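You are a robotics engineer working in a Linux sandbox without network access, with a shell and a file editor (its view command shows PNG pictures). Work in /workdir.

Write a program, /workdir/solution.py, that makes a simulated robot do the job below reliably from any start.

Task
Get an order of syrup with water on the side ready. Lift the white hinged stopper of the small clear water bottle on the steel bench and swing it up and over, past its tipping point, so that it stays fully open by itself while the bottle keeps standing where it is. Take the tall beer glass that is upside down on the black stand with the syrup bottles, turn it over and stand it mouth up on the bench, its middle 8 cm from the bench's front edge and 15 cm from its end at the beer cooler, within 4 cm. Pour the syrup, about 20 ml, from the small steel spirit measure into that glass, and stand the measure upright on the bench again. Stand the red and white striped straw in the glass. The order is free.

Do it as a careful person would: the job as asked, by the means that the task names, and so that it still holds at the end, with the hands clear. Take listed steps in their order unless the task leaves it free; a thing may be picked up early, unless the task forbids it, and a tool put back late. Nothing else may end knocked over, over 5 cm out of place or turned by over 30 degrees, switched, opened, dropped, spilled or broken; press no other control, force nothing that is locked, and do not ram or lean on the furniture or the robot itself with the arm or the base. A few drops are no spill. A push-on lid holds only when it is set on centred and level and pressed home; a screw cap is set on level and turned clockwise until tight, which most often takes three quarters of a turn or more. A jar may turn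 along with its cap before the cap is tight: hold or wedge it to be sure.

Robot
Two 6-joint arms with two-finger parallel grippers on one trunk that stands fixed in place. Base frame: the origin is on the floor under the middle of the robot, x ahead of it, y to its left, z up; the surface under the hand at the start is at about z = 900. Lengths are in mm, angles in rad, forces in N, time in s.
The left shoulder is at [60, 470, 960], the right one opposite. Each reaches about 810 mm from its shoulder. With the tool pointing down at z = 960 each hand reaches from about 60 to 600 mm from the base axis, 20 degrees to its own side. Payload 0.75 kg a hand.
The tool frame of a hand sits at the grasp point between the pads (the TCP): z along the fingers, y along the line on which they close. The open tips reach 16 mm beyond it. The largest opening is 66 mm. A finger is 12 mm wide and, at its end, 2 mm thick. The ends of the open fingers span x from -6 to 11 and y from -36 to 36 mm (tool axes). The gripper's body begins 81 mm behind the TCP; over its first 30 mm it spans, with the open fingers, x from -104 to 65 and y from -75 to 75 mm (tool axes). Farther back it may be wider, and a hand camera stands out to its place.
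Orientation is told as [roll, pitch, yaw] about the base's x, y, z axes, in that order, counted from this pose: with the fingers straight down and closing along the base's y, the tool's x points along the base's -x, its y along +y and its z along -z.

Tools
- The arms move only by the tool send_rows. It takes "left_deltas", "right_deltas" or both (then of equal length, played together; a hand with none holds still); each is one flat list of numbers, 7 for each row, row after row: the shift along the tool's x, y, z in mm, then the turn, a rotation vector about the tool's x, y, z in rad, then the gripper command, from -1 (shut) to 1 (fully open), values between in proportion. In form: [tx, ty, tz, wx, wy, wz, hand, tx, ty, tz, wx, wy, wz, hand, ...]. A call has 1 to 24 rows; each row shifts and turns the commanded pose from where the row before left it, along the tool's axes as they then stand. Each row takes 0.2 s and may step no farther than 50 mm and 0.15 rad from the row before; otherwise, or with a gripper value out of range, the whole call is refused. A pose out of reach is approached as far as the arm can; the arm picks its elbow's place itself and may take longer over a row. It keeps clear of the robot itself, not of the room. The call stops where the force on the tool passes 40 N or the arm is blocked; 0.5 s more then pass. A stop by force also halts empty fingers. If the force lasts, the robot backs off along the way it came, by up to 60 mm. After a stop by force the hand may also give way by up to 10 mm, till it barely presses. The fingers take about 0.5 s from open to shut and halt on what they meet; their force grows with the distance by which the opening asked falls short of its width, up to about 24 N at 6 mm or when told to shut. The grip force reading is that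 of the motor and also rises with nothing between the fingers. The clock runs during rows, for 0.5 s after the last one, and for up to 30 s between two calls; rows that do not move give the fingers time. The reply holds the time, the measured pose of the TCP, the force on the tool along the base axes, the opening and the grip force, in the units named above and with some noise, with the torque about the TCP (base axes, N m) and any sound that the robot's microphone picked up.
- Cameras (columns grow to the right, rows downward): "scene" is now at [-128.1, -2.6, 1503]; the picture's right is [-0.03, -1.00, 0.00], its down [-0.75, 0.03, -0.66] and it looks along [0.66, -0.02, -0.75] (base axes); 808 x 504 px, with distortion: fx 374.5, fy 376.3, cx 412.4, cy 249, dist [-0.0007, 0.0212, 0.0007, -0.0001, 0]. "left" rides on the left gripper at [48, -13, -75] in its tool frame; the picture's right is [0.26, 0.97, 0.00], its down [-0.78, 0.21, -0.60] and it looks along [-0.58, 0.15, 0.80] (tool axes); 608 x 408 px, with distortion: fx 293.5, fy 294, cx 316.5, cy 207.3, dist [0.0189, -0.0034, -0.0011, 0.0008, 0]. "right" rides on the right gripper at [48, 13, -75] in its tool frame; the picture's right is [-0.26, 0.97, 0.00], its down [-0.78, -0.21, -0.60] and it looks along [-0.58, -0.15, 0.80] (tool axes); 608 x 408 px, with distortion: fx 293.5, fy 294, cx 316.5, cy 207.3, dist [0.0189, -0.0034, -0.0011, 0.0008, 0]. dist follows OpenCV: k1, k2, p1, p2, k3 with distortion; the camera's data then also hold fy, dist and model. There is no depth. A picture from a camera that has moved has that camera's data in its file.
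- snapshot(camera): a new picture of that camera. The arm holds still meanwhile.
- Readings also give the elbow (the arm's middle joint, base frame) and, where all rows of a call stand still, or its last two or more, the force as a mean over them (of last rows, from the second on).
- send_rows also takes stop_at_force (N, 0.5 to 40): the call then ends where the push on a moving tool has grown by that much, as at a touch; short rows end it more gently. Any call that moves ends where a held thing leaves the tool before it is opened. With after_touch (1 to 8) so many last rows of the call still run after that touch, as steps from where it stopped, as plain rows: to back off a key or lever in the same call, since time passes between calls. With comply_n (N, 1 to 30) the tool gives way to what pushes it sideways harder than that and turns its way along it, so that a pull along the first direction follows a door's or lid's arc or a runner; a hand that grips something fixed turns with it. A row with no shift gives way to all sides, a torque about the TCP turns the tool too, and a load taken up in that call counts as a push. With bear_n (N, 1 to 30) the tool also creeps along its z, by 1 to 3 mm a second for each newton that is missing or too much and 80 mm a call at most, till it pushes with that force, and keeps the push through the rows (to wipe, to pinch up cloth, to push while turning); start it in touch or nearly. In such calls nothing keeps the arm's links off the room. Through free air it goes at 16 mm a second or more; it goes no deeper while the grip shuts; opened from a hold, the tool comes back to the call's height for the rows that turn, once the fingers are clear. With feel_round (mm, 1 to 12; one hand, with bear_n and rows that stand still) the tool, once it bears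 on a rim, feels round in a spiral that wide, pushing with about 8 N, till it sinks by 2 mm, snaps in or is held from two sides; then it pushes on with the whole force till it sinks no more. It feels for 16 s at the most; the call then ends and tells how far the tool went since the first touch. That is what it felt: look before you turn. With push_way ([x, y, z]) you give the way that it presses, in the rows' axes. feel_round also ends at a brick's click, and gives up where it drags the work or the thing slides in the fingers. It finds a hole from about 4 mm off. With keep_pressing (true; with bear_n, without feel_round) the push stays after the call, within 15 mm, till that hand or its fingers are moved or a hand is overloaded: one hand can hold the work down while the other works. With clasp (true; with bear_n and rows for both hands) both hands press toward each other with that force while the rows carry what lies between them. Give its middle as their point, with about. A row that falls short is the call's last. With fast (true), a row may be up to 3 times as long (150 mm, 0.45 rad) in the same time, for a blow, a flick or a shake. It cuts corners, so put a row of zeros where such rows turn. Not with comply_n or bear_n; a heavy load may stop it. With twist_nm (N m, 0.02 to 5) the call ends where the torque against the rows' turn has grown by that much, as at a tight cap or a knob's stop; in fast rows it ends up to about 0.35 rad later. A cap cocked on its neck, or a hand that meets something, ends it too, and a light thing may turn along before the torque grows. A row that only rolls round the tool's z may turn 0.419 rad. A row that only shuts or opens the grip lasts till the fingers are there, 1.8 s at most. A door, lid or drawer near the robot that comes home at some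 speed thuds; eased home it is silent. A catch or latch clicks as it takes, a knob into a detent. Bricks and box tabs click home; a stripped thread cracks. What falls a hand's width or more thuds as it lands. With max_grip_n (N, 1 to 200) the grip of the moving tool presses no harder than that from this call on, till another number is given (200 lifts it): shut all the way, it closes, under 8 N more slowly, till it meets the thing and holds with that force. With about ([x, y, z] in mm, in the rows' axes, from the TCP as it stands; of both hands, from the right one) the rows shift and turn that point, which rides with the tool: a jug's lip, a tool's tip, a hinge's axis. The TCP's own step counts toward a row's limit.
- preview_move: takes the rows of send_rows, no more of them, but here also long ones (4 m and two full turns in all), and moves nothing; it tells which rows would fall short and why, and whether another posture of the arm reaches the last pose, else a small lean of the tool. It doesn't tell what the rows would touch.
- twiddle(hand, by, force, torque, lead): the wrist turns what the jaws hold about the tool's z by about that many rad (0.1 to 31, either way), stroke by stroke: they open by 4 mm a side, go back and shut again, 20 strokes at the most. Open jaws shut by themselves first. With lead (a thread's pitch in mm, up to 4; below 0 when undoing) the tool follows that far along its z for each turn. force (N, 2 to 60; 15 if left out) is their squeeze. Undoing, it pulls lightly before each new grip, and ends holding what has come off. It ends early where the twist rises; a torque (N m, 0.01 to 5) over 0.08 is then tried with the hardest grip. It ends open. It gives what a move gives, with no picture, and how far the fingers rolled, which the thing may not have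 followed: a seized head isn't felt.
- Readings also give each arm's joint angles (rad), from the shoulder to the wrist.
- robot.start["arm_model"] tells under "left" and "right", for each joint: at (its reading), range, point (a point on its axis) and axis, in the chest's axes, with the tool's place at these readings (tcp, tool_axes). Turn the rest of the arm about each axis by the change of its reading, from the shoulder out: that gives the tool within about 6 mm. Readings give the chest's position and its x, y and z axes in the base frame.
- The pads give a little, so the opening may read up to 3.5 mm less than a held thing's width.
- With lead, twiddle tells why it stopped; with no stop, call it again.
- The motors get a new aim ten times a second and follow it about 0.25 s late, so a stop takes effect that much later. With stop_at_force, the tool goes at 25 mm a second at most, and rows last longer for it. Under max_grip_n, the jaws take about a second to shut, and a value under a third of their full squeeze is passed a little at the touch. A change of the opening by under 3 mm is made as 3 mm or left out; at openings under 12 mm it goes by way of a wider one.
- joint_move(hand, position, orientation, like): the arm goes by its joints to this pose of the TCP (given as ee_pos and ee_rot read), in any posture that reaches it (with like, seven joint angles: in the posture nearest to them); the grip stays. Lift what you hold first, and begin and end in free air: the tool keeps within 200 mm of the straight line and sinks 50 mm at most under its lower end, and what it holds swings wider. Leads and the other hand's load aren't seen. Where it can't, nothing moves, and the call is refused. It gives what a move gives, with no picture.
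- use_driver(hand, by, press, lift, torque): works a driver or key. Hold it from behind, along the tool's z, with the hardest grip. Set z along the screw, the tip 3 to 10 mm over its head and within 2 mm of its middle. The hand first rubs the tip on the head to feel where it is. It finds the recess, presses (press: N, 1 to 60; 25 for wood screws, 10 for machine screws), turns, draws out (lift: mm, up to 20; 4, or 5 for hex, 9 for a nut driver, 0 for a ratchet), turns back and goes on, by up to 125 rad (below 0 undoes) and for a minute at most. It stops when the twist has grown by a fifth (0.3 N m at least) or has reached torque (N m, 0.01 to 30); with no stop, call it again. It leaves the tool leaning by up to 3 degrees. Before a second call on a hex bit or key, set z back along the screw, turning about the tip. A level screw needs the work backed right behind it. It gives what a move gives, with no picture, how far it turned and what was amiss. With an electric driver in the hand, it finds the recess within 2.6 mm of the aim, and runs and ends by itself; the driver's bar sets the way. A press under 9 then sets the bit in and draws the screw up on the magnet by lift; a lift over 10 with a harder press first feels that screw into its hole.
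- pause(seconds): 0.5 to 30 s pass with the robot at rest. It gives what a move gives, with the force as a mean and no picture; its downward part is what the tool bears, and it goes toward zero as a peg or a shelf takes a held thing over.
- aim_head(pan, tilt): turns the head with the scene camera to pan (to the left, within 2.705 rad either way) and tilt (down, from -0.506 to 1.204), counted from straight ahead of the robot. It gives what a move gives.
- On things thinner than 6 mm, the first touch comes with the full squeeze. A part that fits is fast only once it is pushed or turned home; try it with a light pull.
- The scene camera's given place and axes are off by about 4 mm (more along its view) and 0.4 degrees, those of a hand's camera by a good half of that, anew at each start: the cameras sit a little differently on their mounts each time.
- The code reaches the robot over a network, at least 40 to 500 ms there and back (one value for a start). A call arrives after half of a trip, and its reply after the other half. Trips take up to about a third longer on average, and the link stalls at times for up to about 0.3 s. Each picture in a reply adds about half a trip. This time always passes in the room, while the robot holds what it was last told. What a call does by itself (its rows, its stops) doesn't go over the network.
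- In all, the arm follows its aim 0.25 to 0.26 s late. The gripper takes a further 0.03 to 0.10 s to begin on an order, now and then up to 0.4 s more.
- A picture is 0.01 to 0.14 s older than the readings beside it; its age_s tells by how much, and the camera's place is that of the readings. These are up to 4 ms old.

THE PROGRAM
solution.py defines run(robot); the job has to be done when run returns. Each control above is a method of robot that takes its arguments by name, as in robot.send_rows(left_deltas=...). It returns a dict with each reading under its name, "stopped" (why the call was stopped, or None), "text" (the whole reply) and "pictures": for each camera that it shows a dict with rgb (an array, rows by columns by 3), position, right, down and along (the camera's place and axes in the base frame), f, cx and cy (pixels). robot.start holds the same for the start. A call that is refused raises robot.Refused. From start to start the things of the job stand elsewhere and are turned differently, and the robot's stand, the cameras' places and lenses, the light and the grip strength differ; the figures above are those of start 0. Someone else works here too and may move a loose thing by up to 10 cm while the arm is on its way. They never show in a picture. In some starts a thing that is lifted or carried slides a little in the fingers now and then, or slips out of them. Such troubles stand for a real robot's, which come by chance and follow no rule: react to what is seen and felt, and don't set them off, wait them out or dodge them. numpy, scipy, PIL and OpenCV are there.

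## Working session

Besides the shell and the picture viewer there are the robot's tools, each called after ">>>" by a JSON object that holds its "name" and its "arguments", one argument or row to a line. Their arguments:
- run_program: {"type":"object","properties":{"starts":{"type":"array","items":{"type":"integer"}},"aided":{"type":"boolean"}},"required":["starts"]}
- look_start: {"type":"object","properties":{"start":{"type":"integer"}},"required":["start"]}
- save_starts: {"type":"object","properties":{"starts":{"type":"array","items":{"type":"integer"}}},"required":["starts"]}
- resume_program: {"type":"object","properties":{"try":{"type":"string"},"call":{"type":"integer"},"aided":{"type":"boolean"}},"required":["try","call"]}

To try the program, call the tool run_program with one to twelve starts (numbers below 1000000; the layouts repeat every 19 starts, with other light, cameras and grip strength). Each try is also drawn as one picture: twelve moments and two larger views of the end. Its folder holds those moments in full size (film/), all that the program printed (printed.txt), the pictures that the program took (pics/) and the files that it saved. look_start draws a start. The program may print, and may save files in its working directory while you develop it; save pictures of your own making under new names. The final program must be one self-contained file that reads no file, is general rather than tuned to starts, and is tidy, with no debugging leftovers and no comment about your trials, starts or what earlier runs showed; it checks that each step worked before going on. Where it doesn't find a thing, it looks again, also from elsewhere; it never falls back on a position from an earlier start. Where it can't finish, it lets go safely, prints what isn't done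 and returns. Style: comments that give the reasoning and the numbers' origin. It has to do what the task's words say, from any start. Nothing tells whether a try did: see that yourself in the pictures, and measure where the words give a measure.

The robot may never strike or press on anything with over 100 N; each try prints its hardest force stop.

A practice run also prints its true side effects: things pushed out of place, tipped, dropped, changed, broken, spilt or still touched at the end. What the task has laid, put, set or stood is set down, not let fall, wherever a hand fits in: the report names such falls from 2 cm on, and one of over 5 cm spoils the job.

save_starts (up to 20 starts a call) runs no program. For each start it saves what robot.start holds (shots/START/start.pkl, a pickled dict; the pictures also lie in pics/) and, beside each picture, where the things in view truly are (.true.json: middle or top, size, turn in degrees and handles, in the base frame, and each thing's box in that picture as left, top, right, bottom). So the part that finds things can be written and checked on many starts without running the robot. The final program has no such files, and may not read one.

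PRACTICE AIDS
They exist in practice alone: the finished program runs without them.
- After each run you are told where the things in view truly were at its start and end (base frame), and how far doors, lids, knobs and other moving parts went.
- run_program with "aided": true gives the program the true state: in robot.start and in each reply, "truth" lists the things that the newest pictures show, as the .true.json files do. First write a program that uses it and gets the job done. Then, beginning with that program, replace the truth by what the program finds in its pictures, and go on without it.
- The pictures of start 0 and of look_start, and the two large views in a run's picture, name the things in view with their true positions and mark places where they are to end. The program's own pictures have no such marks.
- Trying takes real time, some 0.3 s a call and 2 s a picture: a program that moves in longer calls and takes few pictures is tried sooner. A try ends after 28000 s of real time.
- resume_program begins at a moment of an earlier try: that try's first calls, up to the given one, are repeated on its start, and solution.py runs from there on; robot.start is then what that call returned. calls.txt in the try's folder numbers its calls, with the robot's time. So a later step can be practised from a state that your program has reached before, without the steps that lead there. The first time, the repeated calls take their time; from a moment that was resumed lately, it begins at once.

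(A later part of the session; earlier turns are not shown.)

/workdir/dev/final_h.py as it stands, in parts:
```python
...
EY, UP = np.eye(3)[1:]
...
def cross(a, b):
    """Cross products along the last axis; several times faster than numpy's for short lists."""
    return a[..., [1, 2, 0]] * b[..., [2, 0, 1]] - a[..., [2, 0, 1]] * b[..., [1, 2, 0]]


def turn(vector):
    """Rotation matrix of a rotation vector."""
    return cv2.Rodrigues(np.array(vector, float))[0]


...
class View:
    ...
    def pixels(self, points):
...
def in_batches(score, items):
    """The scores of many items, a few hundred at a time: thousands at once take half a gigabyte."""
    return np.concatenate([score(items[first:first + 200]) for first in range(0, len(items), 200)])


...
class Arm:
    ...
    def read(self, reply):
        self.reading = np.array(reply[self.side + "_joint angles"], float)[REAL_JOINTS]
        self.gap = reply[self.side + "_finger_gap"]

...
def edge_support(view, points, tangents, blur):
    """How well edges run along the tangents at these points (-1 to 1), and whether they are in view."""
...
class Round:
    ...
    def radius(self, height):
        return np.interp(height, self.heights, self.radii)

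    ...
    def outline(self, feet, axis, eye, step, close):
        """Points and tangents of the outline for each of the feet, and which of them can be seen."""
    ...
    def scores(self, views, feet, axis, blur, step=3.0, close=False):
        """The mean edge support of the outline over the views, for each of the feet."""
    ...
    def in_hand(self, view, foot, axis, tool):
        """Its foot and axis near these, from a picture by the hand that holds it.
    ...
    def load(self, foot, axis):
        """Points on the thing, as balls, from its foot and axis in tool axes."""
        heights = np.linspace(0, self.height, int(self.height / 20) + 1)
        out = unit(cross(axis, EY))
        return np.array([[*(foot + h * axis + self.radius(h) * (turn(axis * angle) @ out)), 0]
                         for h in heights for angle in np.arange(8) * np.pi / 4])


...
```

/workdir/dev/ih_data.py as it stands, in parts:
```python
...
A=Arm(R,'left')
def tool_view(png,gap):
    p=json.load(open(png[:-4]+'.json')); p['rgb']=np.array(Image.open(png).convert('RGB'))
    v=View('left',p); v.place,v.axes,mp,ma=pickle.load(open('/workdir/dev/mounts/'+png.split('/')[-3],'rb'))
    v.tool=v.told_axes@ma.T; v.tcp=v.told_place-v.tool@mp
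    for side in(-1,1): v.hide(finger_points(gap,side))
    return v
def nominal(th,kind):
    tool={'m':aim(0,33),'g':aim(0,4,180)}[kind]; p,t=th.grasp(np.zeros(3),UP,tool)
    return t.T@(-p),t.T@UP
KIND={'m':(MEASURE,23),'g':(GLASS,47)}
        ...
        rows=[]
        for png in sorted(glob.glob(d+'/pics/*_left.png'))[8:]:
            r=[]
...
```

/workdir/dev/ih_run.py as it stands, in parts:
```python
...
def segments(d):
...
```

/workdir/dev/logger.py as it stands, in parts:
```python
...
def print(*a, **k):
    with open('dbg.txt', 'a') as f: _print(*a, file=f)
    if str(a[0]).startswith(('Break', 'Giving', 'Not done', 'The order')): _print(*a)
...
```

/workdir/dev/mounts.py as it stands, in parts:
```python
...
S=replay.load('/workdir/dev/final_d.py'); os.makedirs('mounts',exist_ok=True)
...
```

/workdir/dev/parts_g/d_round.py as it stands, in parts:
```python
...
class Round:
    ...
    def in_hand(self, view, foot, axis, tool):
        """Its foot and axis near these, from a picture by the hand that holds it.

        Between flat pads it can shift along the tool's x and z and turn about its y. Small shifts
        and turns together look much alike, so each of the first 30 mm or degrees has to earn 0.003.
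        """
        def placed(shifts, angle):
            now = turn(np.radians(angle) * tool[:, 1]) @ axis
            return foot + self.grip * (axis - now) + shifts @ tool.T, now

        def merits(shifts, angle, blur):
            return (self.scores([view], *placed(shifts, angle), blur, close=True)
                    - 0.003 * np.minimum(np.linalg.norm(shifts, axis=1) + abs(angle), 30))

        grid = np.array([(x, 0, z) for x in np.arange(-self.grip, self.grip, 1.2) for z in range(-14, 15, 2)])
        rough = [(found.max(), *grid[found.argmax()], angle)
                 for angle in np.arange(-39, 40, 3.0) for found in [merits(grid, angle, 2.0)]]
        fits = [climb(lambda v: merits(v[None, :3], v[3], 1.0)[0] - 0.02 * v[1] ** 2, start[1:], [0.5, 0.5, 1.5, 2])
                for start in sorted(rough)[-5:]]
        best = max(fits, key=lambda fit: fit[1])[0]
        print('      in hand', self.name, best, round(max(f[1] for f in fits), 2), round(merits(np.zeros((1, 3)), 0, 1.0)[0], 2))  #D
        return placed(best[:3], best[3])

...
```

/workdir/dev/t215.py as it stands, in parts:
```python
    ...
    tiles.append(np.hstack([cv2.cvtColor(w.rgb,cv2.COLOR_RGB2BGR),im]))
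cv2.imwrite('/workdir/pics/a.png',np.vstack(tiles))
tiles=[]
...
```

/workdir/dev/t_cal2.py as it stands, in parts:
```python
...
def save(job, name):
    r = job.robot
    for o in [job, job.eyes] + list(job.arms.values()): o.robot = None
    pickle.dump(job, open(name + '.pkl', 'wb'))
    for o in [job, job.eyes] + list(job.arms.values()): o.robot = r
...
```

```bash
cd /workdir/dev; cat mounts.py; ls mounts | wc -l; ls mounts | tr '\n' ' '; echo; ls ../shots | tr '\n' ' '; echo; ls ../runs | sed 's/_start.*//' | uniq -c | tr '\n' ' '; df -h /workdir /tmp
```

```text
import sys,glob,os,pickle,replay,cv2
cv2.setNumThreads(1)
S=replay.load('/workdir/dev/final_d.py'); os.makedirs('mounts',exist_ok=True)
runs=sorted(os.path.basename(p) for g in sys.argv[2:] for p in glob.glob(f'/workdir/runs/{g}*'))
for run in runs[int(sys.argv[1])::2]:
    if os.path.exists('mounts/'+run): continue
    p=replay.Replay(S,run); p.calibrate(); a=p.job.left; o=p.cal.share('left',p.cal.values)
    pickle.dump((a.mount_place+a.mount_axes@o[15:18],a.mount_axes@S.turn(o[18:]),a.mount_place,a.mount_axes),open('mounts/'+run,'wb')); print(run,o[15:18],o[18:]*57,flush=True)
36
033_start174 033_start178 033_start179 033_start180 033_start181 033_start182 033_start183 033_start184 033_start185 033_start186 033_start187 033_start188 034_start189 034_start190 034_start191 034_start192 034_start193 034_start194 034_start195 034_start196 034_start197 034_start198 034_start199 034_start200 037_start193 037_start201 037_start202 037_start203 037_start204 037_start205 037_start206 037_start207 037_start208 037_start209 037_start210 037_start211 
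0 1 10 11 12 13 14 142 143 144 145 146 147 148 149 15 150 151 152 153 154 155 156 157 158 159 16 160 161 162 163 164 165 166 167 168 169 17 170 171 172 173 174 175 176 177 178 179 18 180 181 182 183 184 185 186 187 188 189 190 191 192 193 194 195 196 197 198 199 2 200 201 202 203 204 205 206 207 208 209 210 211 215 266 3 4 5 6 7 8 9 
      1 002       1 003       1 004       1 005       1 006       2 007       1 008       1 009       1 010       3 011       1 012       1 013       1 014       1 015       3 016       4 017       1 018       8 019      10 020       1 021      12 022       1 023       4 024      12 025      12 026      12 027      12 028       1 029      12 033      12 034      10 035       4 036      12 037      12 040      12 042       1 043       1 044       1 045       1 046       1 047      12 048       4 049      12 050      12 051 Filesystem      Size  Used Avail Use% Mounted on
/dev/vda        252G   60G   22G  74% /
/dev/vda        252G   60G   22G  74% /
```

```bash
cd /workdir/dev; python3 mounts.py 0 051_start266; cat > w1.py <<'E'
from ih_data import *
th,gap=KIND['g']; f0,a0=nominal(th,'g'); f,a=f0,a0
r='/workdir/runs/051_start266/pics/'; ims=[]
def rel(f,a): s=f+th.grip*a-f0-th.grip*a0; return '%.1f,%.1f,%.1f'%(s[0],s[2],np.degrees(np.arctan2(cross(a0,a)[1],a0@a)))
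for k in ['169','171','174','177','185','189','203','207','218']:
    v=tool_view(r+k+'_left.png',gap); fb,ab=f,a
    f,a=th.in_hand(v,f,a,np.eye(3)); f=f*[1,0,1]
    print(k,'pitch %.1f tcp'%np.degrees(np.arcsin(-v.tool[2,2])),v.tcp,'fit',rel(f,a),'score %.3f'%th.scores([v],f[None],a,1.0,close=True)[0],'before %.3f'%th.scores([v],fb[None],ab,1.0,close=True)[0],'nominal %.3f'%th.scores([v],f0[None],a0,1.0,close=True)[0])
    im=cv2.imread(r+k+'_left.png'); P,T,S=th.outline(f[None],a,v.place,4.0,True)
    for u in v.pixels(P[0][S[0]]): cv2.circle(im,(int(u[0]),int(u[1])),1,(0,255,0),-1)
    ims.append(cv2.putText(im[:,130:560].copy(),k+' '+rel(f,a),(2,20),0,.6,(0,255,255),2))
cv2.imwrite('/workdir/pics/a.png',np.vstack([np.hstack(ims[i:i+3]) for i in (0,3,6)]))
E
python3 w1.py
```

```text
051_start266 [ 1.1 -1.3  1.1] [-0.2  0.   0. ]
169 pitch 2.6 tcp [ 256.7  224.5 1095.9] fit -2.9,1.8,0.2 score 0.487 before 0.416 nominal 0.416
171 pitch 6.1 tcp [344.2 106.  987.9] fit -33.8,-21.8,39.4 score 0.574 before 0.489 nominal 0.386
174 pitch 46.6 tcp [381.1 102.1 998.8] fit -26.3,-30.7,39.4 score 0.728 before 0.579 nominal 0.612
177 pitch 46.3 tcp [382.5 101.5 987.2] fit -19.7,-32.5,37.6 score 0.787 before 0.736 nominal 0.606
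185 pitch 46.1 tcp [382.6 101.4 961.9] fit -16.9,-33.1,34.6 score 0.781 before 0.453 nominal 0.419
189 pitch 43.6 tcp [379.  100.8 984.5] fit -17.2,-32.8,34.7 score 0.796 before 0.789 nominal 0.441
203 pitch 43.1 tcp [380.  101.3 932. ] fit -41.8,-45.8,27.0 score 0.425 before -0.013 nominal 0.073
207 pitch 34.3 tcp [ 404.4   86.9 1000.5] fit -34.1,-51.6,26.7 score 0.432 before 0.336 nominal 0.080
218 pitch 34.0 tcp [405.7  87.7 950.5] fit -34.4,-51.8,27.5 score 0.366 before 0.364 nominal 0.114
```

View /workdir/pics/a.png

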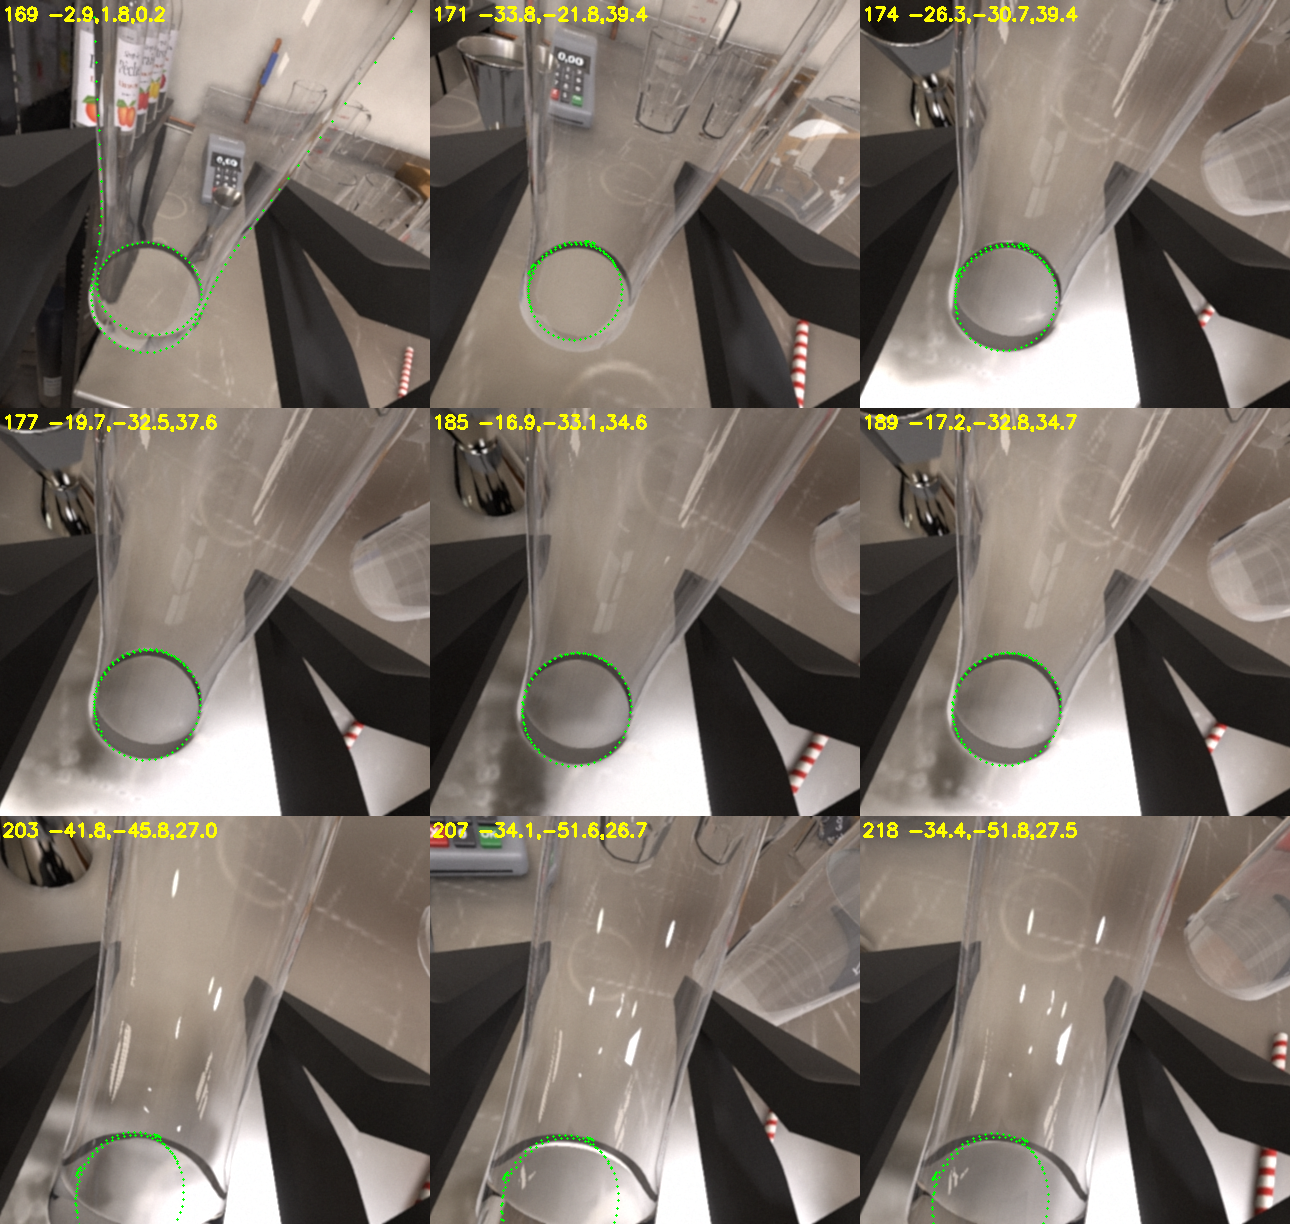

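>>> {"name": "save_starts", "arguments": {
  "starts": [212,213,214,216,217,218,219,220,221,222,223,224,225,226,227,228,229,230,231,232]
}}

```text
shots/212: start.pkl, pics/000_scene.true.json, pics/000_right.true.json, pics/000_left.true.json
shots/213: start.pkl, pics/000_scene.true.json, pics/000_right.true.json, pics/000_left.true.json
shots/214: start.pkl, pics/000_scene.true.json, pics/000_right.true.json, pics/000_left.true.json
shots/216: start.pkl, pics/000_scene.true.json, pics/000_right.true.json, pics/000_left.true.json
shots/217: start.pkl, pics/000_scene.true.json, pics/000_right.true.json, pics/000_left.true.json
shots/218: start.pkl, pics/000_scene.true.json, pics/000_right.true.json, pics/000_left.true.json
shots/219: start.pkl, pics/000_scene.true.json, pics/000_right.true.json, pics/000_left.true.json
shots/220: start.pkl, pics/000_scene.true.json, pics/000_right.true.json, pics/000_left.true.json
shots/221: start.pkl, pics/000_scene.true.json, pics/000_right.true.json, pics/000_left.true.json
shots/222: start.pkl, pics/000_scene.true.json, pics/000_right.true.json, pics/000_left.true.json
shots/223: start.pkl, pics/000_scene.true.json, pics/000_right.true.json, pics/000_left.true.json
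shots/224: start.pkl, pics/000_scene.true.json, pics/000_right.true.json, pics/000_left.true.json
shots/225: start.pkl, pics/000_scene.true.json, pics/000_right.true.json, pics/000_left.true.json
shots/226: start.pkl, pics/000_scene.true.json, pics/000_right.true.json, pics/000_left.true.json
shots/227: start.pkl, pics/000_scene.true.json, pics/000_right.true.json, pics/000_left.true.json
shots/228: start.pkl, pics/000_scene.true.json, pics/000_right.true.json, pics/000_left.true.json
shots/229: start.pkl, pics/000_scene.true.json, pics/000_right.true.json, pics/000_left.true.json
shots/230: start.pkl, pics/000_scene.true.json, pics/000_right.true.json, pics/000_left.true.json
shots/231: start.pkl, pics/000_scene.true.json, pics/000_right.true.json, pics/000_left.true.json
shots/232: start.pkl, pics/000_scene.true.json, pics/000_right.true.json, pics/000_left.true.json
```

>>> {"name": "save_starts", "arguments": {
  "starts": [233,234,235,236,237,238,239,240,241,242,243,244,245,246,247,248,249,250,251,252]
}}

```text
shots/233: start.pkl, pics/000_scene.true.json, pics/000_right.true.json, pics/000_left.true.json
shots/234: start.pkl, pics/000_scene.true.json, pics/000_right.true.json, pics/000_left.true.json
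shots/235: start.pkl, pics/000_scene.true.json, pics/000_right.true.json, pics/000_left.true.json
shots/236: start.pkl, pics/000_scene.true.json, pics/000_right.true.json, pics/000_left.true.json
shots/237: start.pkl, pics/000_scene.true.json, pics/000_right.true.json, pics/000_left.true.json
shots/238: start.pkl, pics/000_scene.true.json, pics/000_right.true.json, pics/000_left.true.json
shots/239: start.pkl, pics/000_scene.true.json, pics/000_right.true.json, pics/000_left.true.json
shots/240: start.pkl, pics/000_scene.true.json, pics/000_right.true.json, pics/000_left.true.json
shots/241: start.pkl, pics/000_scene.true.json, pics/000_right.true.json, pics/000_left.true.json
shots/242: start.pkl, pics/000_scene.true.json, pics/000_right.true.json, pics/000_left.true.json
shots/243: start.pkl, pics/000_scene.true.json, pics/000_right.true.json, pics/000_left.true.json
shots/244: start.pkl, pics/000_scene.true.json, pics/000_right.true.json, pics/000_left.true.json
shots/245: start.pkl, pics/000_scene.true.json, pics/000_right.true.json, pics/000_left.true.json
shots/246: start.pkl, pics/000_scene.true.json, pics/000_right.true.json, pics/000_left.true.json
shots/247: start.pkl, pics/000_scene.true.json, pics/000_right.true.json, pics/000_left.true.json
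shots/248: start.pkl, pics/000_scene.true.json, pics/000_right.true.json, pics/000_left.true.json
shots/249: start.pkl, pics/000_scene.true.json, pics/000_right.true.json, pics/000_left.true.json
shots/250: start.pkl, pics/000_scene.true.json, pics/000_right.true.json, pics/000_left.true.json
shots/251: start.pkl, pics/000_scene.true.json, pics/000_right.true.json, pics/000_left.true.json
shots/252: start.pkl, pics/000_scene.true.json, pics/000_right.true.json, pics/000_left.true.json
```

>>> {"name": "save_starts", "arguments": {
  "starts": [253,254,255,256,257,258,259,260,261,262,263,264,265,267,268,269]
}}

```text
shots/253: start.pkl, pics/000_scene.true.json, pics/000_right.true.json, pics/000_left.true.json
shots/254: start.pkl, pics/000_scene.true.json, pics/000_right.true.json, pics/000_left.true.json
shots/255: start.pkl, pics/000_scene.true.json, pics/000_right.true.json, pics/000_left.true.json
shots/256: start.pkl, pics/000_scene.true.json, pics/000_right.true.json, pics/000_left.true.json
shots/257: start.pkl, pics/000_scene.true.json, pics/000_right.true.json, pics/000_left.true.json
shots/258: start.pkl, pics/000_scene.true.json, pics/000_right.true.json, pics/000_left.true.json
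shots/259: start.pkl, pics/000_scene.true.json, pics/000_right.true.json, pics/000_left.true.json
shots/260: start.pkl, pics/000_scene.true.json, pics/000_right.true.json, pics/000_left.true.json
shots/261: start.pkl, pics/000_scene.true.json, pics/000_right.true.json, pics/000_left.true.json
shots/262: start.pkl, pics/000_scene.true.json, pics/000_right.true.json, pics/000_left.true.json
shots/263: start.pkl, pics/000_scene.true.json, pics/000_right.true.json, pics/000_left.true.json
shots/264: start.pkl, pics/000_scene.true.json, pics/000_right.true.json, pics/000_left.true.json
shots/265: start.pkl, pics/000_scene.true.json, pics/000_right.true.json, pics/000_left.true.json
shots/267: start.pkl, pics/000_scene.true.json, pics/000_right.true.json, pics/000_left.true.json
shots/268: start.pkl, pics/000_scene.true.json, pics/000_right.true.json, pics/000_left.true.json
shots/269: start.pkl, pics/000_scene.true.json, pics/000_right.true.json, pics/000_left.true.json
```

```bash
cd /workdir/dev; cp -r parts parts_h; sed -i "s#final_d.py#final_h.py#" mounts.py; export OMP_NUM_THREADS=1 OPENBLAS_NUM_THREADS=1; (python3 mounts.py 0 026 027 028 040 042 048 050 051 > /tmp/m0.txt 2>&1 &) ; timeout 570 python3 mounts.py 1 026 027 028 040 042 048 050 051 > /tmp/m1.txt 2>&1; wc -l /tmp/m0.txt /tmp/m1.txt; tail -3 /tmp/m0.txt /tmp/m1.txt
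```

```text
  47 /tmp/m0.txt
  48 /tmp/m1.txt
  95 totaltail: option used in invalid context -- 3
```

```bash
cd /workdir/dev; cat > w2.py <<'E'
# rough score volumes of all recorded in-hand pictures, split by part, for trying scoring rules
from ih_run import *
os.makedirs('/tmp/vol',exist_ok=True)
def volume(th,v,f,a):
    grid=np.array([(x,0,z) for x in np.arange(-th.grip,th.grip,1.2) for z in range(-14,15,2)]); out=[]
    nw=2*len(np.arange(1.5,th.height,3.0))
    for an in np.arange(-39,40,3.0):
        now=turn(np.radians(an)*EY)@a; feet=f+th.grip*(a-now)+grid
        def sc(some):
            P,T,S=th.outline(some,now,v.place,3.0,True); sup,seen=edge_support(v,P,T,2.0)
            return np.stack([x[:,s].sum(1) for s in(slice(0,nw),slice(nw,None)) for x in(sup*S,seen*S,S)],1)
        out.append(in_batches(sc,feet))
    return np.array(out,np.float32)
runs=sorted(os.listdir('mounts'))[int(sys.argv[1])::2]
for run in runs:
    d='/workdir/runs/'+run
    for k,L in segments(d):
        if k not in sys.argv[2]: continue
        th,gap=KIND[k]; f0,a0=nominal(th,k)
        for png in L:
            o='/tmp/vol/%s_%s_%s.npy'%(k,run,png[-12:-9])
            if not os.path.exists(o): np.save(o,volume(th,tool_view(png,gap),f0,a0))
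print('done')
E
export OMP_NUM_THREADS=1 OPENBLAS_NUM_THREADS=1; (python3 w2.py 0 g > /tmp/m0.txt 2>&1 &) ; timeout 570 python3 w2.py 1 g > /tmp/m1.txt 2>&1; sleep 5; cat /tmp/m0.txt /tmp/m1.txt; ls /tmp/vol | wc -l; du -sh /tmp/vol
```

```text
done
405
402M	/tmp/vol
```

```bash
cd /workdir/dev; export OMP_NUM_THREADS=1 OPENBLAS_NUM_THREADS=1; (python3 w2.py 0 m > /tmp/m2.txt 2>&1; python3 w2.py 1 m >> /tmp/m2.txt 2>&1) & 
cat > w3.py <<'E'
from ih_data import *
k=sys.argv[1]; th,gap=KIND[k]; f0,a0=nominal(th,k); cam=A.mount_place
grid=np.array([(x,0,z) for x in np.arange(-th.grip,th.grip,1.2) for z in range(-14,15,2)]); angs=np.arange(-39,40,3.0)
nw=2*len(np.arange(1.5,th.height,3.0))
AX=np.array([turn(np.radians(an)*EY)@a0 for an in angs]); FE=f0+th.grip*(a0-AX)[:,None]+grid
size=np.linalg.norm(grid,axis=1)+abs(angs)[:,None]
camd=np.linalg.norm(cross(cam-FE,AX[:,None]+0*FE),axis=-1)
front=np.array([(x,0,-66) for x in range(-31,66,12)],float)
off=front-FE[:,:,None]; H=np.einsum('abpk,ak->abp',off,AX); ac=np.linalg.norm(off-H[...,None]*AX[:,None,None],axis=-1)
inside=((ac<th.radius(H))&(H>0)&(H<th.height)).any(-1)
print('camera dist nominal',camd[13,np.abs(grid).sum(1).argmin()],'share infeasible cam',(camd<th.radii.max()+10).mean(),'front',inside.mean())
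rows=[]
for f in sorted(glob.glob(f'/tmp/vol/{k}_*')):
    V=np.load(f); sup,seen,sh=(V[...,i]+V[...,i+3] for i in range(3))
    old=sup/np.maximum(seen,0.6*sh); new=sup/np.maximum(seen,0.6*(nw+V[...,5]))
    r=[f[11:-4]]
    for s,bad in((old,0*inside),(old,camd<th.radii.max()+10),(old,inside),(new,0*inside),(new,inside)):
        m=s-0.003*np.minimum(size,30)-bad
        near=m[size<12].max(); far=np.where(size>22,m,-1); i=np.unravel_index(far.argmax(),far.shape)
        r.append((near,near-far.max(),angs[i[0]],*grid[i[1]][[0,2]]))
    rows.append(r)
for j,name in enumerate(['old','cam','front','floor','floor+front'],1):
    mg=np.array([r[j][1] for r in rows]); print(name,len(mg),'margin pct',np.round(np.percentile(mg,[2,5,10,25,50])*100,1),'near score',np.round(np.percentile([r[j][0] for r in rows],[5,50])*100))
for r in sorted(rows,key=lambda r:min(r[1][1],r[3][1]))[:int(sys.argv[2])]: print(r[0],' | '.join('%.2f %+.2f %3.0f° %3.0f,%3.0f'%x for x in r[1:]))
E
python3 w3.py g 40
```

```text
camera dist nominal 75.83585983119293 share infeasible cam 0.1325718241606092 front 0.1085496711664936
old 409 margin pct [-16.7  -0.7   4.1   6.4   8.7] near score [23. 39.]
cam 409 margin pct [-16.7  -0.7   5.5   7.9   9.9] near score [23. 39.]
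front 409 margin pct [-16.7  -0.7   5.5   7.9   9.9] near score [23. 39.]
floor 409 margin pct [-16.7  -0.7   5.5   7.7   9.7] near score [23. 39.]
floor+front 409 margin pct [-16.7  -0.7   5.5   7.9   9.9] near score [23. 39.]
042_start228_143 0.10 -0.22  -6°  28,  2 | 0.10 -0.22  -6°  28,  2 | 0.10 -0.22  -6°  28,  2 | 0.10 -0.22  -6°  28,  2 | 0.10 -0.22  -6°  28,  2
042_start228_154 0.12 -0.22  -6°  28,  2 | 0.12 -0.22  -6°  28,  2 | 0.12 -0.22  -6°  28,  2 | 0.12 -0.22  -6°  28,  2 | 0.12 -0.22  -6°  28,  2
042_start228_140 0.08 -0.22  -6°  22,  6 | 0.08 -0.22  -6°  22,  6 | 0.08 -0.22  -6°  22,  6 | 0.08 -0.22  -6°  22,  6 | 0.08 -0.22  -6°  22,  6
027_start158_110 0.08 -0.21   0°  26, -2 | 0.08 -0.21   0°  26, -2 | 0.08 -0.21   0°  26, -2 | 0.08 -0.21   0°  26, -2 | 0.08 -0.21   0°  26, -2
042_start228_146 0.10 -0.20  -6°  28,  2 | 0.10 -0.20  -6°  28,  2 | 0.10 -0.20  -6°  28,  2 | 0.10 -0.20  -6°  28,  2 | 0.10 -0.20  -6°  28,  2
037_start206_137 0.12 -0.20  -3°  24,  2 | 0.12 -0.20  -3°  24,  2 | 0.12 -0.20  -3°  24,  2 | 0.12 -0.20  -3°  24,  2 | 0.12 -0.20  -3°  24,  2
027_start158_122 0.12 -0.18   0°  24,  0 | 0.12 -0.18   0°  24,  0 | 0.12 -0.18   0°  24,  0 | 0.12 -0.18   0°  24,  0 | 0.12 -0.18   0°  24,  0
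037_start206_140 0.14 -0.18  -3°  24,  2 | 0.14 -0.18  -3°  24,  2 | 0.14 -0.18  -3°  24,  2 | 0.14 -0.18  -3°  24,  2 | 0.14 -0.18  -3°  24,  2
051_start266_207 0.12 -0.17 -39°  -6,  0 | 0.12 -0.17 -39°  -6,  0 | 0.12 -0.17 -39°  -6,  0 | 0.12 -0.17 -39°  -6,  0 | 0.12 -0.17 -39°  -6,  0
027_start158_113 0.09 -0.17   0°  26, -2 | 0.09 -0.17   0°  26, -2 | 0.09 -0.17   0°  26, -2 | 0.09 -0.17   0°  26, -2 | 0.09 -0.17   0°  26, -2
037_start206_151 0.13 -0.16  -3°  24,  2 | 0.13 -0.16  -3°  24,  2 | 0.13 -0.16  -3°  24,  2 | 0.13 -0.16  -3°  24,  2 | 0.13 -0.16  -3°  24,  2
051_start266_203 0.17 -0.14 -36°  -4, -2 | 0.17 -0.14 -36°  -4, -2 | 0.17 -0.14 -36°  -4, -2 | 0.17 -0.14 -36°  -4, -2 | 0.17 -0.14 -36°  -4, -2
028_start175_115 0.19 -0.14  -3°  19,  4 | 0.19 -0.14  -3°  19,  4 | 0.19 -0.14  -3°  19,  4 | 0.19 -0.14  -3°  19,  4 | 0.19 -0.14  -3°  19,  4
028_start175_112 0.20 -0.14  -3°  20,  4 | 0.20 -0.14  -3°  20,  4 | 0.20 -0.14  -3°  20,  4 | 0.20 -0.14  -3°  20,  4 | 0.20 -0.14  -3°  20,  4
051_start266_218 0.15 -0.14 -36°   2, -4 | 0.15 -0.14 -36°   2, -4 | 0.15 -0.14 -36°   2, -4 | 0.15 -0.14 -36°   2, -4 | 0.15 -0.14 -36°   2, -4
028_start175_124 0.24 -0.13  -3°  20,  4 | 0.24 -0.13  -3°  20,  4 | 0.24 -0.13  -3°  20,  4 | 0.24 -0.13  -3°  20,  4 | 0.24 -0.13  -3°  20,  4
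037_start211_108 0.27 -0.03  -3°  20,  2 | 0.27 -0.03  -3°  20,  2 | 0.27 -0.03  -3°  20,  2 | 0.27 -0.03  -3°  20,  2 | 0.27 -0.03  -3°  20,  2
048_start237_146 0.22 -0.03  -6°  21,  0 | 0.22 -0.03  -6°  21,  0 | 0.22 -0.03  -6°  21,  0 | 0.22 -0.03  -6°  21,  0 | 0.22 -0.03  -6°  21,  0
048_start237_156 0.24 -0.03  -6°  18,  2 | 0.24 -0.03  -6°  18,  2 | 0.24 -0.03  -6°  18,  2 | 0.24 -0.03  -6°  18,  2 | 0.24 -0.03  -6°  18,  2
048_start237_143 0.26 -0.02   0°  24, -6 | 0.26 -0.02   0°  24, -6 | 0.26 -0.02   0°  24, -6 | 0.26 -0.02   0°  24, -6 | 0.26 -0.02   0°  24, -6
037_start211_111 0.27 -0.01  -3°  20,  2 | 0.27 -0.01  -3°  20,  2 | 0.27 -0.01  -3°  20,  2 | 0.27 -0.01  -3°  20,  2 | 0.27 -0.01  -3°  20,  2
037_start211_112 0.28 -0.00  -3°  20,  2 | 0.28 -0.00  -3°  20,  2 | 0.28 -0.00  -3°  20,  2 | 0.28 -0.00  -3°  20,  2 | 0.28 -0.00  -3°  20,  2
037_start211_122 0.23 +0.00  -3°  21,  0 | 0.23 +0.00  -3°  21,  0 | 0.23 +0.00  -3°  21,  0 | 0.23 +0.00  -3°  21,  0 | 0.23 +0.00  -3°  21,  0
028_start171_139 0.33 +0.00  36° -36,-14 | 0.33 +0.08  -9°  -6, 12 | 0.33 +0.08  -9°  -6, 12 | 0.33 +0.08  -9°  -6, 12 | 0.33 +0.08  -9°  -6, 12
028_start171_146 0.33 +0.01  36° -38,-14 | 0.33 +0.08  -9°  -6, 12 | 0.33 +0.08  -9°  -6, 12 | 0.33 +0.08  -9°  -6, 12 | 0.33 +0.08  -9°  -6, 12
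042_start233_153 0.24 +0.01  -6° -11, 12 | 0.24 +0.01  -6° -11, 12 | 0.24 +0.01  -6° -11, 12 | 0.24 +0.01  -6° -11, 12 | 0.24 +0.01  -6° -11, 12
033_start174_104 0.28 +0.02  39° -51, -4 | 0.28 +0.10  -6°  -9, 14 | 0.28 +0.06  39° -62, 10 | 0.28 +0.08  39° -54,  0 | 0.28 +0.10  -6°  -9, 14
050_start255_137 0.39 +0.02  39° -41,-14 | 0.39 +0.07  -9°  -5, 12 | 0.39 +0.07  -9°  -5, 12 | 0.39 +0.07  -9°  -5, 12 | 0.39 +0.07  -9°  -5, 12
048_start236_150 0.36 +0.02  36° -35,-14 | 0.36 +0.07  -9°  -5, 12 | 0.36 +0.07  -9°  -5, 12 | 0.36 +0.07  -9°  -5, 12 | 0.36 +0.07  -9°  -5, 12
051_start266_171 0.42 +0.02  36° -36,-14 | 0.42 +0.12   3° -17, 12 | 0.42 +0.12   3° -17, 12 | 0.42 +0.11  39° -41,-14 | 0.42 +0.12   3° -17, 12
033_start186_136 0.38 +0.03  36° -40,-14 | 0.38 +0.11  -9°  -8, 12 | 0.38 +0.11  -9°  -8, 12 | 0.38 +0.11  -9°  -8, 12 | 0.38 +0.11  -9°  -8, 12
033_start182_113 0.35 +0.03  39° -44,-14 | 0.35 +0.07  -9°  -6, 12 | 0.35 +0.07  -9°  -6, 12 | 0.35 +0.07  -9°  -6, 12 | 0.35 +0.07  -9°  -6, 12
033_start182_120 0.33 +0.03  36° -39,-14 | 0.33 +0.07  -9°  -8, 12 | 0.33 +0.07  -9°  -8, 12 | 0.33 +0.07  -9°  -8, 12 | 0.33 +0.07  -9°  -8, 12
028_start169_145 0.31 +0.03  39° -35,-14 | 0.31 +0.09 -12°   4, 10 | 0.31 +0.09 -12°   4, 10 | 0.31 +0.09 -12°   4, 10 | 0.31 +0.09 -12°   4, 10
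033_start179_155 0.24 +0.04  -9°  -6, 12 | 0.24 +0.04  -9°  -6, 12 | 0.24 +0.04  -9°  -6, 12 | 0.24 +0.04  -9°  -6, 12 | 0.24 +0.04  -9°  -6, 12
048_start242_111 0.38 +0.04  36° -35,-14 | 0.38 +0.07  -9°  -5, 12 | 0.38 +0.07  -9°  -5, 12 | 0.38 +0.07  -9°  -5, 12 | 0.38 +0.07  -9°  -5, 12
026_start150_141 0.35 +0.04  36° -38,-14 | 0.35 +0.08  -9°  -8, 12 | 0.35 +0.08  -9°  -8, 12 | 0.35 +0.08  -9°  -8, 12 | 0.35 +0.08  -9°  -8, 12
028_start170_114 0.27 +0.04  -9°   9, 10 | 0.27 +0.04  -9°   9, 10 | 0.27 +0.04  -9°   9, 10 | 0.27 +0.04  -9°   9, 10 | 0.27 +0.04  -9°   9, 10
034_start192_120 0.26 +0.04  -6° -14, 12 | 0.26 +0.04  -6° -14, 12 | 0.26 +0.04  -6° -14, 12 | 0.26 +0.04  -6° -14, 12 | 0.26 +0.04  -6° -14, 12
026_start142_139 0.40 +0.04  36° -38,-14 | 0.40 +0.08   3° -17, 10 | 0.40 +0.08   3° -17, 10 | 0.40 +0.08   3° -17, 10 | 0.40 +0.08   3° -17, 10
```

```bash
cd /workdir/dev; python3 - <<'E'
p='parts/d_round.py'; s=open(p).read()
old=s[s.index('        def merits(shifts, angle, blur):'):s.index('        grid = np.array([(x, 0, z) for x in np.arange(-self.grip')]
new='''        def merits(shifts, angle, blur):
            feet, now = placed(shifts, angle)
            # It can't lie in the camera, whose case is 10 thick; seen from there, one ring would pass for all of it.
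            possible = np.linalg.norm(cross(view.place - feet, now), axis=1) > self.radii.max() + 10
            return (self.scores([view], feet, now, blur, close=True) * possible
                    - 0.003 * np.minimum(np.linalg.norm(shifts, axis=1) + abs(angle), 30))

'''
print(old); open(p,'w').write(s.replace(old,new))
E
python3 w1.py; for i in $(seq 55); do [ $(grep -c done /tmp/m2.txt) = 2 ] && break; sleep 10; done; cat /tmp/m2.txt; ls /tmp/vol | grep -c ^m
```

```text
        def merits(shifts, angle, blur):
            return (self.scores([view], *placed(shifts, angle), blur, close=True)
                    - 0.003 * np.minimum(np.linalg.norm(shifts, axis=1) + abs(angle), 30))


169 pitch 2.6 tcp [ 256.7  224.5 1095.9] fit -2.9,1.8,0.2 score 0.487 before 0.416 nominal 0.416
171 pitch 6.1 tcp [344.2 106.  987.9] fit -2.9,1.9,0.1 score 0.495 before 0.489 nominal 0.386
174 pitch 46.6 tcp [381.1 102.1 998.8] fit -9.3,4.3,0.9 score 0.729 before 0.715 nominal 0.612
177 pitch 46.3 tcp [382.5 101.5 987.2] fit -9.3,4.3,1.0 score 0.729 before 0.728 nominal 0.606
185 pitch 46.1 tcp [382.6 101.4 961.9] fit -9.3,4.1,-1.1 score 0.734 before 0.562 nominal 0.419
189 pitch 43.6 tcp [379.  100.8 984.5] fit -10.3,4.4,-0.5 score 0.749 before 0.727 nominal 0.441
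203 pitch 43.1 tcp [380.  101.3 932. ] fit 3.0,-4.5,-35.5 score 0.451 before 0.043 nominal 0.073
207 pitch 34.3 tcp [ 404.4   86.9 1000.5] fit 3.4,-4.6,-36.3 score 0.415 before 0.375 nominal 0.080
218 pitch 34.0 tcp [405.7  87.7 950.5] fit 3.5,-4.6,-36.3 score 0.433 before 0.434 nominal 0.114
done
421
```

```bash
cd /workdir/dev; for i in $(seq 55); do [ $(grep -c done /tmp/m2.txt) = 2 ] && break; sleep 10; done; cat /tmp/m2.txt; ls /tmp/vol | grep -c ^m
```

```text
done
done
816
```

```bash
cd /workdir/dev; for i in $(seq 40); do [ $(grep -c done /tmp/m2.txt) = 2 ] && break; sleep 10; done; python3 w3.py m 70 | cut -d'|' -f1,2 | awk 'NR<=6{print;next}{printf "%s%s",$0,(NR%2?"   ||  ":"\n")}'
```

```text
camera dist nominal 87.1484908983336 share infeasible cam 0.00016191054442420561 front 0.024043715846994537
old 816 margin pct [ 1.6  5.9  7.3  9.7 12. ] near score [15. 21.]
cam 816 margin pct [ 1.6  5.9  7.3  9.7 12. ] near score [15. 21.]
front 816 margin pct [ 1.6  5.9  7.3  9.7 12. ] near score [15. 21.]
floor 816 margin pct [ 1.6  5.9  7.3  9.7 12. ] near score [15. 21.]
floor+front 816 margin pct [ 1.6  5.9  7.3  9.7 12. ] near score [15. 21.]
027_start155_159 0.10 -0.15  18°   1, -4 | 0.10 -0.15  18°   1, -4    ||  027_start155_166 0.13 -0.11  18°   1, -4 | 0.13 -0.11  18°   1, -4 
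027_start155_157 0.13 -0.10  18°   1, -4 | 0.13 -0.10  18°   1, -4    ||  042_start231_141 0.09 -0.05  15°  10,  0 | 0.09 -0.05  15°  10,  0 
042_start234_148 0.14 -0.03  15°   8,  2 | 0.14 -0.03  15°   8,  2    ||  042_start231_161 0.10 -0.01  15°  10,  0 | 0.10 -0.01  15°  10,  0 
042_start229_166 0.15 -0.01  18°   8,  0 | 0.15 -0.01  18°   8,  0    ||  042_start231_150 0.14 -0.01  15°  10,  0 | 0.14 -0.01  15°  10,  0 
042_start234_167 0.11 -0.01  15°   8,  2 | 0.11 -0.01  15°   8,  2    ||  042_start234_154 0.16 -0.01  15°   8,  2 | 0.16 -0.01  15°   8,  2 
042_start231_168 0.13 -0.01  15°   8,  2 | 0.13 -0.01  15°   8,  2    ||  042_start229_168 0.14 -0.00  18°   8,  0 | 0.14 -0.00  18°   8,  0 
042_start234_156 0.11 -0.00  15°   9,  2 | 0.11 -0.00  15°   9,  2    ||  042_start234_163 0.18 +0.00  15°   8,  2 | 0.18 +0.00  15°   8,  2 
026_start146_175 0.19 +0.00  18° -33,  8 | 0.19 +0.00  18° -33,  8    ||  042_start231_157 0.14 +0.01  15°  10,  0 | 0.14 +0.01  15°  10,  0 
042_start231_148 0.15 +0.02  15°  10,  0 | 0.15 +0.02  15°  10,  0    ||  042_start229_153 0.14 +0.02  39° -35, 10 | 0.14 +0.02  39° -35, 10 
042_start229_148 0.12 +0.02  15°   9,  2 | 0.12 +0.02  15°   9,  2    ||  034_start200_170 0.16 +0.02  39° -34, 14 | 0.16 +0.02  39° -34, 14 
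042_start229_162 0.15 +0.02  15°   9,  2 | 0.15 +0.02  15°   9,  2    ||  042_start229_155 0.08 +0.03  12°  10,  0 | 0.08 +0.03  12°  10,  0 
048_start236_211 0.19 +0.03  39° -35,  0 | 0.19 +0.03  39° -35,  0    ||  034_start200_166 0.14 +0.03  39° -34, 14 | 0.14 +0.03  39° -34, 14 
034_start196_154 0.14 +0.05  39° -35,-14 | 0.14 +0.05  39° -35,-14    ||  033_start174_144 0.16 +0.05   6°  16, -8 | 0.16 +0.05   6°  16, -8 
051_start264_189 0.14 +0.05 -18°   2, -4 | 0.14 +0.05 -18°   2, -4    ||  034_start196_158 0.14 +0.05 -18°   3, -4 | 0.14 +0.05 -18°   3, -4 
027_start158_152 0.20 +0.05  39° -36,  6 | 0.20 +0.05  39° -36,  6    ||  033_start182_158 0.16 +0.05  24°  13,-12 | 0.16 +0.05  24°  13,-12 
033_start184_156 0.15 +0.05  24° -33,  0 | 0.15 +0.05  24° -33,  0    ||  040_start223_165 0.18 +0.05  18°   4, -4 | 0.18 +0.05  18°   4, -4 
033_start182_149 0.16 +0.05  15°   6, -6 | 0.16 +0.05  15°   6, -6    ||  033_start182_168 0.15 +0.06   9°  14, -4 | 0.15 +0.06   9°  14, -4 
040_start216_149 0.18 +0.06 -18°   1, -4 | 0.18 +0.06 -18°   1, -4    ||  028_start170_160 0.21 +0.06 -18°   6,  2 | 0.21 +0.06 -18°   6,  2 
040_start223_172 0.19 +0.06  27° -33,  8 | 0.19 +0.06  27° -33,  8    ||  037_start209_172 0.19 +0.06 -18°   2, -4 | 0.19 +0.06 -18°   2, -4 
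034_start196_145 0.14 +0.06  39° -35,-14 | 0.14 +0.06  39° -35,-14    ||  034_start200_159 0.19 +0.06  12°  10,  4 | 0.19 +0.06  12°  10,  4 
027_start161_191 0.18 +0.06 -15°   4, -6 | 0.18 +0.06 -15°   4, -6    ||  037_start203_169 0.15 +0.06 -15°   4, -8 | 0.15 +0.06 -15°   4, -8 
048_start236_203 0.17 +0.06  39° -36,  0 | 0.17 +0.06  39° -36,  0    ||  027_start154_157 0.13 +0.06  21° -35,  4 | 0.13 +0.06  21° -35,  4 
050_start253_168 0.12 +0.06 -18°   3, -6 | 0.12 +0.06 -18°   3, -6    ||  050_start250_144 0.13 +0.06  18° -15, -4 | 0.13 +0.06  18° -15, -4 
034_start195_200 0.21 +0.06  18°   2, -4 | 0.21 +0.06  18°   2, -4    ||  034_start196_139 0.14 +0.06 -18°   3, -6 | 0.14 +0.06 -18°   3, -6 
027_start158_172 0.17 +0.06 -15°   4,  6 | 0.17 +0.06 -15°   4,  6    ||  034_start200_151 0.17 +0.06  12°  10,  4 | 0.17 +0.06  12°  10,  4 
028_start170_162 0.17 +0.06  15°   7, -4 | 0.17 +0.06  15°   7, -4    ||  037_start209_198 0.17 +0.06 -18°   2, -4 | 0.17 +0.06 -18°   2, -4 
048_start236_200 0.19 +0.06  39° -36,  0 | 0.19 +0.06  39° -36,  0    ||  034_start200_157 0.16 +0.06  12°  10,  4 | 0.16 +0.06  12°  10,  4 
051_start264_180 0.16 +0.06 -18°   2, -4 | 0.16 +0.06 -18°   2, -4    ||  050_start252_185 0.16 +0.06  39° -36, -8 | 0.16 +0.06  39° -36, -8 
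027_start158_168 0.20 +0.06  15°   9,  0 | 0.20 +0.06  15°   9,  0    ||  028_start170_169 0.20 +0.06 -18°   6,  2 | 0.20 +0.06 -18°   6,  2 
037_start193_137 0.19 +0.06  27° -16,-10 | 0.19 +0.06  27° -16,-10    ||  051_start269_165 0.13 +0.06  18° -10, -2 | 0.13 +0.06  18° -10, -2 
026_start143_156 0.16 +0.06 -15°   4, -8 | 0.16 +0.06 -15°   4, -8    ||  050_start251_153 0.19 +0.06  21° -36,  8 | 0.19 +0.06  21° -36,  8 
037_start211_144 0.17 +0.07 -15°   4, -6 | 0.17 +0.07 -15°   4, -6    ||  027_start164_147 0.15 +0.07  15°   6, -8 | 0.15 +0.07  15°   6, -8 
050_start253_159 0.15 +0.07 -18°   3, -6 | 0.15 +0.07 -18°   3, -6    ||  027_start158_161 0.19 +0.07  12°  12,  0 | 0.19 +0.07  12°  12,  0 
033_start182_162 0.15 +0.07   9°  14, -4 | 0.15 +0.07   9°  14, -4    ||  037_start203_141 0.14 +0.07 -18°   2, -6 | 0.14 +0.07 -18°   2, -6 
050_start253_161 0.17 +0.07 -18°   4,  2 | 0.17 +0.07 -18°   4,  2    ||  040_start223_162 0.18 +0.07 -18°   4,  2 | 0.18 +0.07 -18°   4,  2 
```

```bash
cd /workdir/dev; cat logger.py | head -60; grep -h -i -E "gap|slid|regard" ../runs/025_*/printed.txt | head -30
```

```text
# ---- development only: logs every call, saves and loads states ----
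import pickle as _pk, time, sys
np.set_printoptions(precision=2, suppress=True, linewidth=200)
_print = print
def print(*a, **k):
    with open('dbg.txt', 'a') as f: _print(*a, file=f)
    if str(a[0]).startswith(('Break', 'Giving', 'Not done', 'The order')): _print(*a)
class _Log:
    def __init__(s, robot, calls=0):
        s._r = robot; s.Refused = robot.Refused; s.start = robot.start; s.tag = ''; s.calls = calls; s.T = {}; s.last = None
        s._add('start', {}, robot.start)
    def _add(s, name, kw, r):
        e = dict(name=name, kw=kw, tag=s.tag, r={k: v for k, v in r.items() if k != 'text' or name in ('preview_move',) or r.get('stopped')})
        if 'pictures' in r:
            e['r']['pictures'] = {c: {k: v for k, v in p.items() if k != 'rgb'} for c, p in r['pictures'].items()}
        for t in r.get('truth', []): s.T[t['name']] = t
        if 'left_force' in r: s.last = r
        with open('log.pkl', 'ab') as f: _pk.dump(e, f)
    def __getattr__(s, name):
        def call(**kw):
            r = getattr(s._r, name)(**kw); s.calls += 1; s._add(name, kw, r); return r
        return call
class _P(_pk.Pickler):
    def persistent_id(s, o):
        if isinstance(o, type) and globals().get(o.__name__) is o and o.__module__ == __name__: return o.__name__
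        if isinstance(o, _Log): return 'robot'
def _save(job):
    with open('state_%d.pkl' % job.robot.calls, 'wb') as f: _P(f).dump((job, job.robot.T))
    print('saved at call', job.robot.calls)
def _load(robot, path):
    class U(_pk.Unpickler):
        def persistent_load(s, name): return robot if name == 'robot' else globals()[name]
    job, T = U(open(path, 'rb')).load(); robot.T = {**T, **robot.T}
    return job
def _resume(robot, calls, path):
    robot = _Log(robot, calls); job = _load(robot, '/workdir/runs/' + path); robot.tag = 'resumed'
    r = robot.pause(seconds=0.5)
    for arm in job.arms.values():
        arm.read(r); arm.command = arm._command_for(arm.joints)
    return job
```

```bash
cd /workdir/dev; cat > w4.py <<'E'
import glob,pickle,numpy as np
G=[];M=[]
for f in sorted(glob.glob('/workdir/runs/0[23]*/log.pkl')):
    L=[]
    with open(f,'rb') as h:
        try:
            while True: L.append(pickle.load(h))
        except EOFError: pass
    gap=66; grip=1; g=[];m=[]; keys=None
    for e in L:
        if 'left_finger_gap' in e['r']: gap=e['r']['left_finger_gap']
        if 'left_deltas' in e['kw']: grip=e['kw']['left_deltas'][-1]
        if e['name']=='snapshot': keys=list(e['r'])
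        if e['name']=='snapshot' and e['kw']['camera']=='left' and grip==-1:
            (g if gap>38 else m if gap>12 else []).append(gap)
    G+=g;M+=m
    if m and (max(m)-min(m)>1.5 or g and max(g)-min(g)>1): print(f[14:-8],g,m)
print(keys); print(len(G),np.percentile(G,[0,5,50,95,100]),len(M),np.percentile(M,[0,5,50,95,100]))
E
python3 w4.py
```

```text
020_start100 [49.3, 49.3, 49.0] [20.8, 20.8, 20.5, 22.3, 22.3, 22.3, 22.0, 22.0, 21.7]
020_start108 [49.0, 49.0, 49.0] [22.0, 22.0, 22.0, 22.0, 21.7, 20.1, 20.1, 20.1]
020_start112 [49.6, 49.6, 49.6] [21.4, 21.3, 21.2, 22.8, 22.8, 20.6, 20.5, 20.5, 20.0, 20.0, 19.7]
022_start114 [49.7, 49.7, 49.7] [22.4, 21.8, 21.6, 21.3, 21.3, 21.1, 20.8, 20.8, 20.5]
022_start115 [48.4, 48.4, 48.4] [22.4, 22.2, 22.2, 20.7, 20.5, 20.5]
022_start116 [48.1, 48.1, 48.1] [22.0, 20.8, 20.8, 20.4, 20.4, 20.4]
022_start124 [48.6, 47.3, 47.3, 47.3] [23.8, 20.1, 20.1, 20.1, 20.1, 20.1, 20.1]
024_start119 [48.7, 48.7, 48.7, 44.2, 44.2, 44.2] [21.6, 21.6, 21.6, 21.3, 21.3, 21.3]
024_start133 [46.9, 46.9, 46.9, 47.3, 46.4, 46.4, 46.0, 46.0, 46.0, 45.4] [21.7, 21.7, 20.7, 20.7, 21.7, 20.7, 20.7, 20.3, 20.3, 20.3]
025_start127 [49.4, 49.4, 49.4] [21.8, 21.8, 20.2, 19.8, 19.8, 19.7]
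025_start128 [48.8, 48.4, 48.4] [22.4, 23.2, 23.2, 23.2, 23.2, 23.2, 21.6, 21.6, 21.6, 21.2, 21.2, 19.6]
025_start138 [48.6, 48.6, 48.6] [23.0, 23.0, 23.0, 22.2, 22.0, 22.0, 19.6, 19.6, 19.4]
['stopped', 'taken', 'truth', 'pictures']
179 [44.2 46.  48.8 49.7 49.9] 311 [19.4 20.  21.3 22.8 23.8]
```

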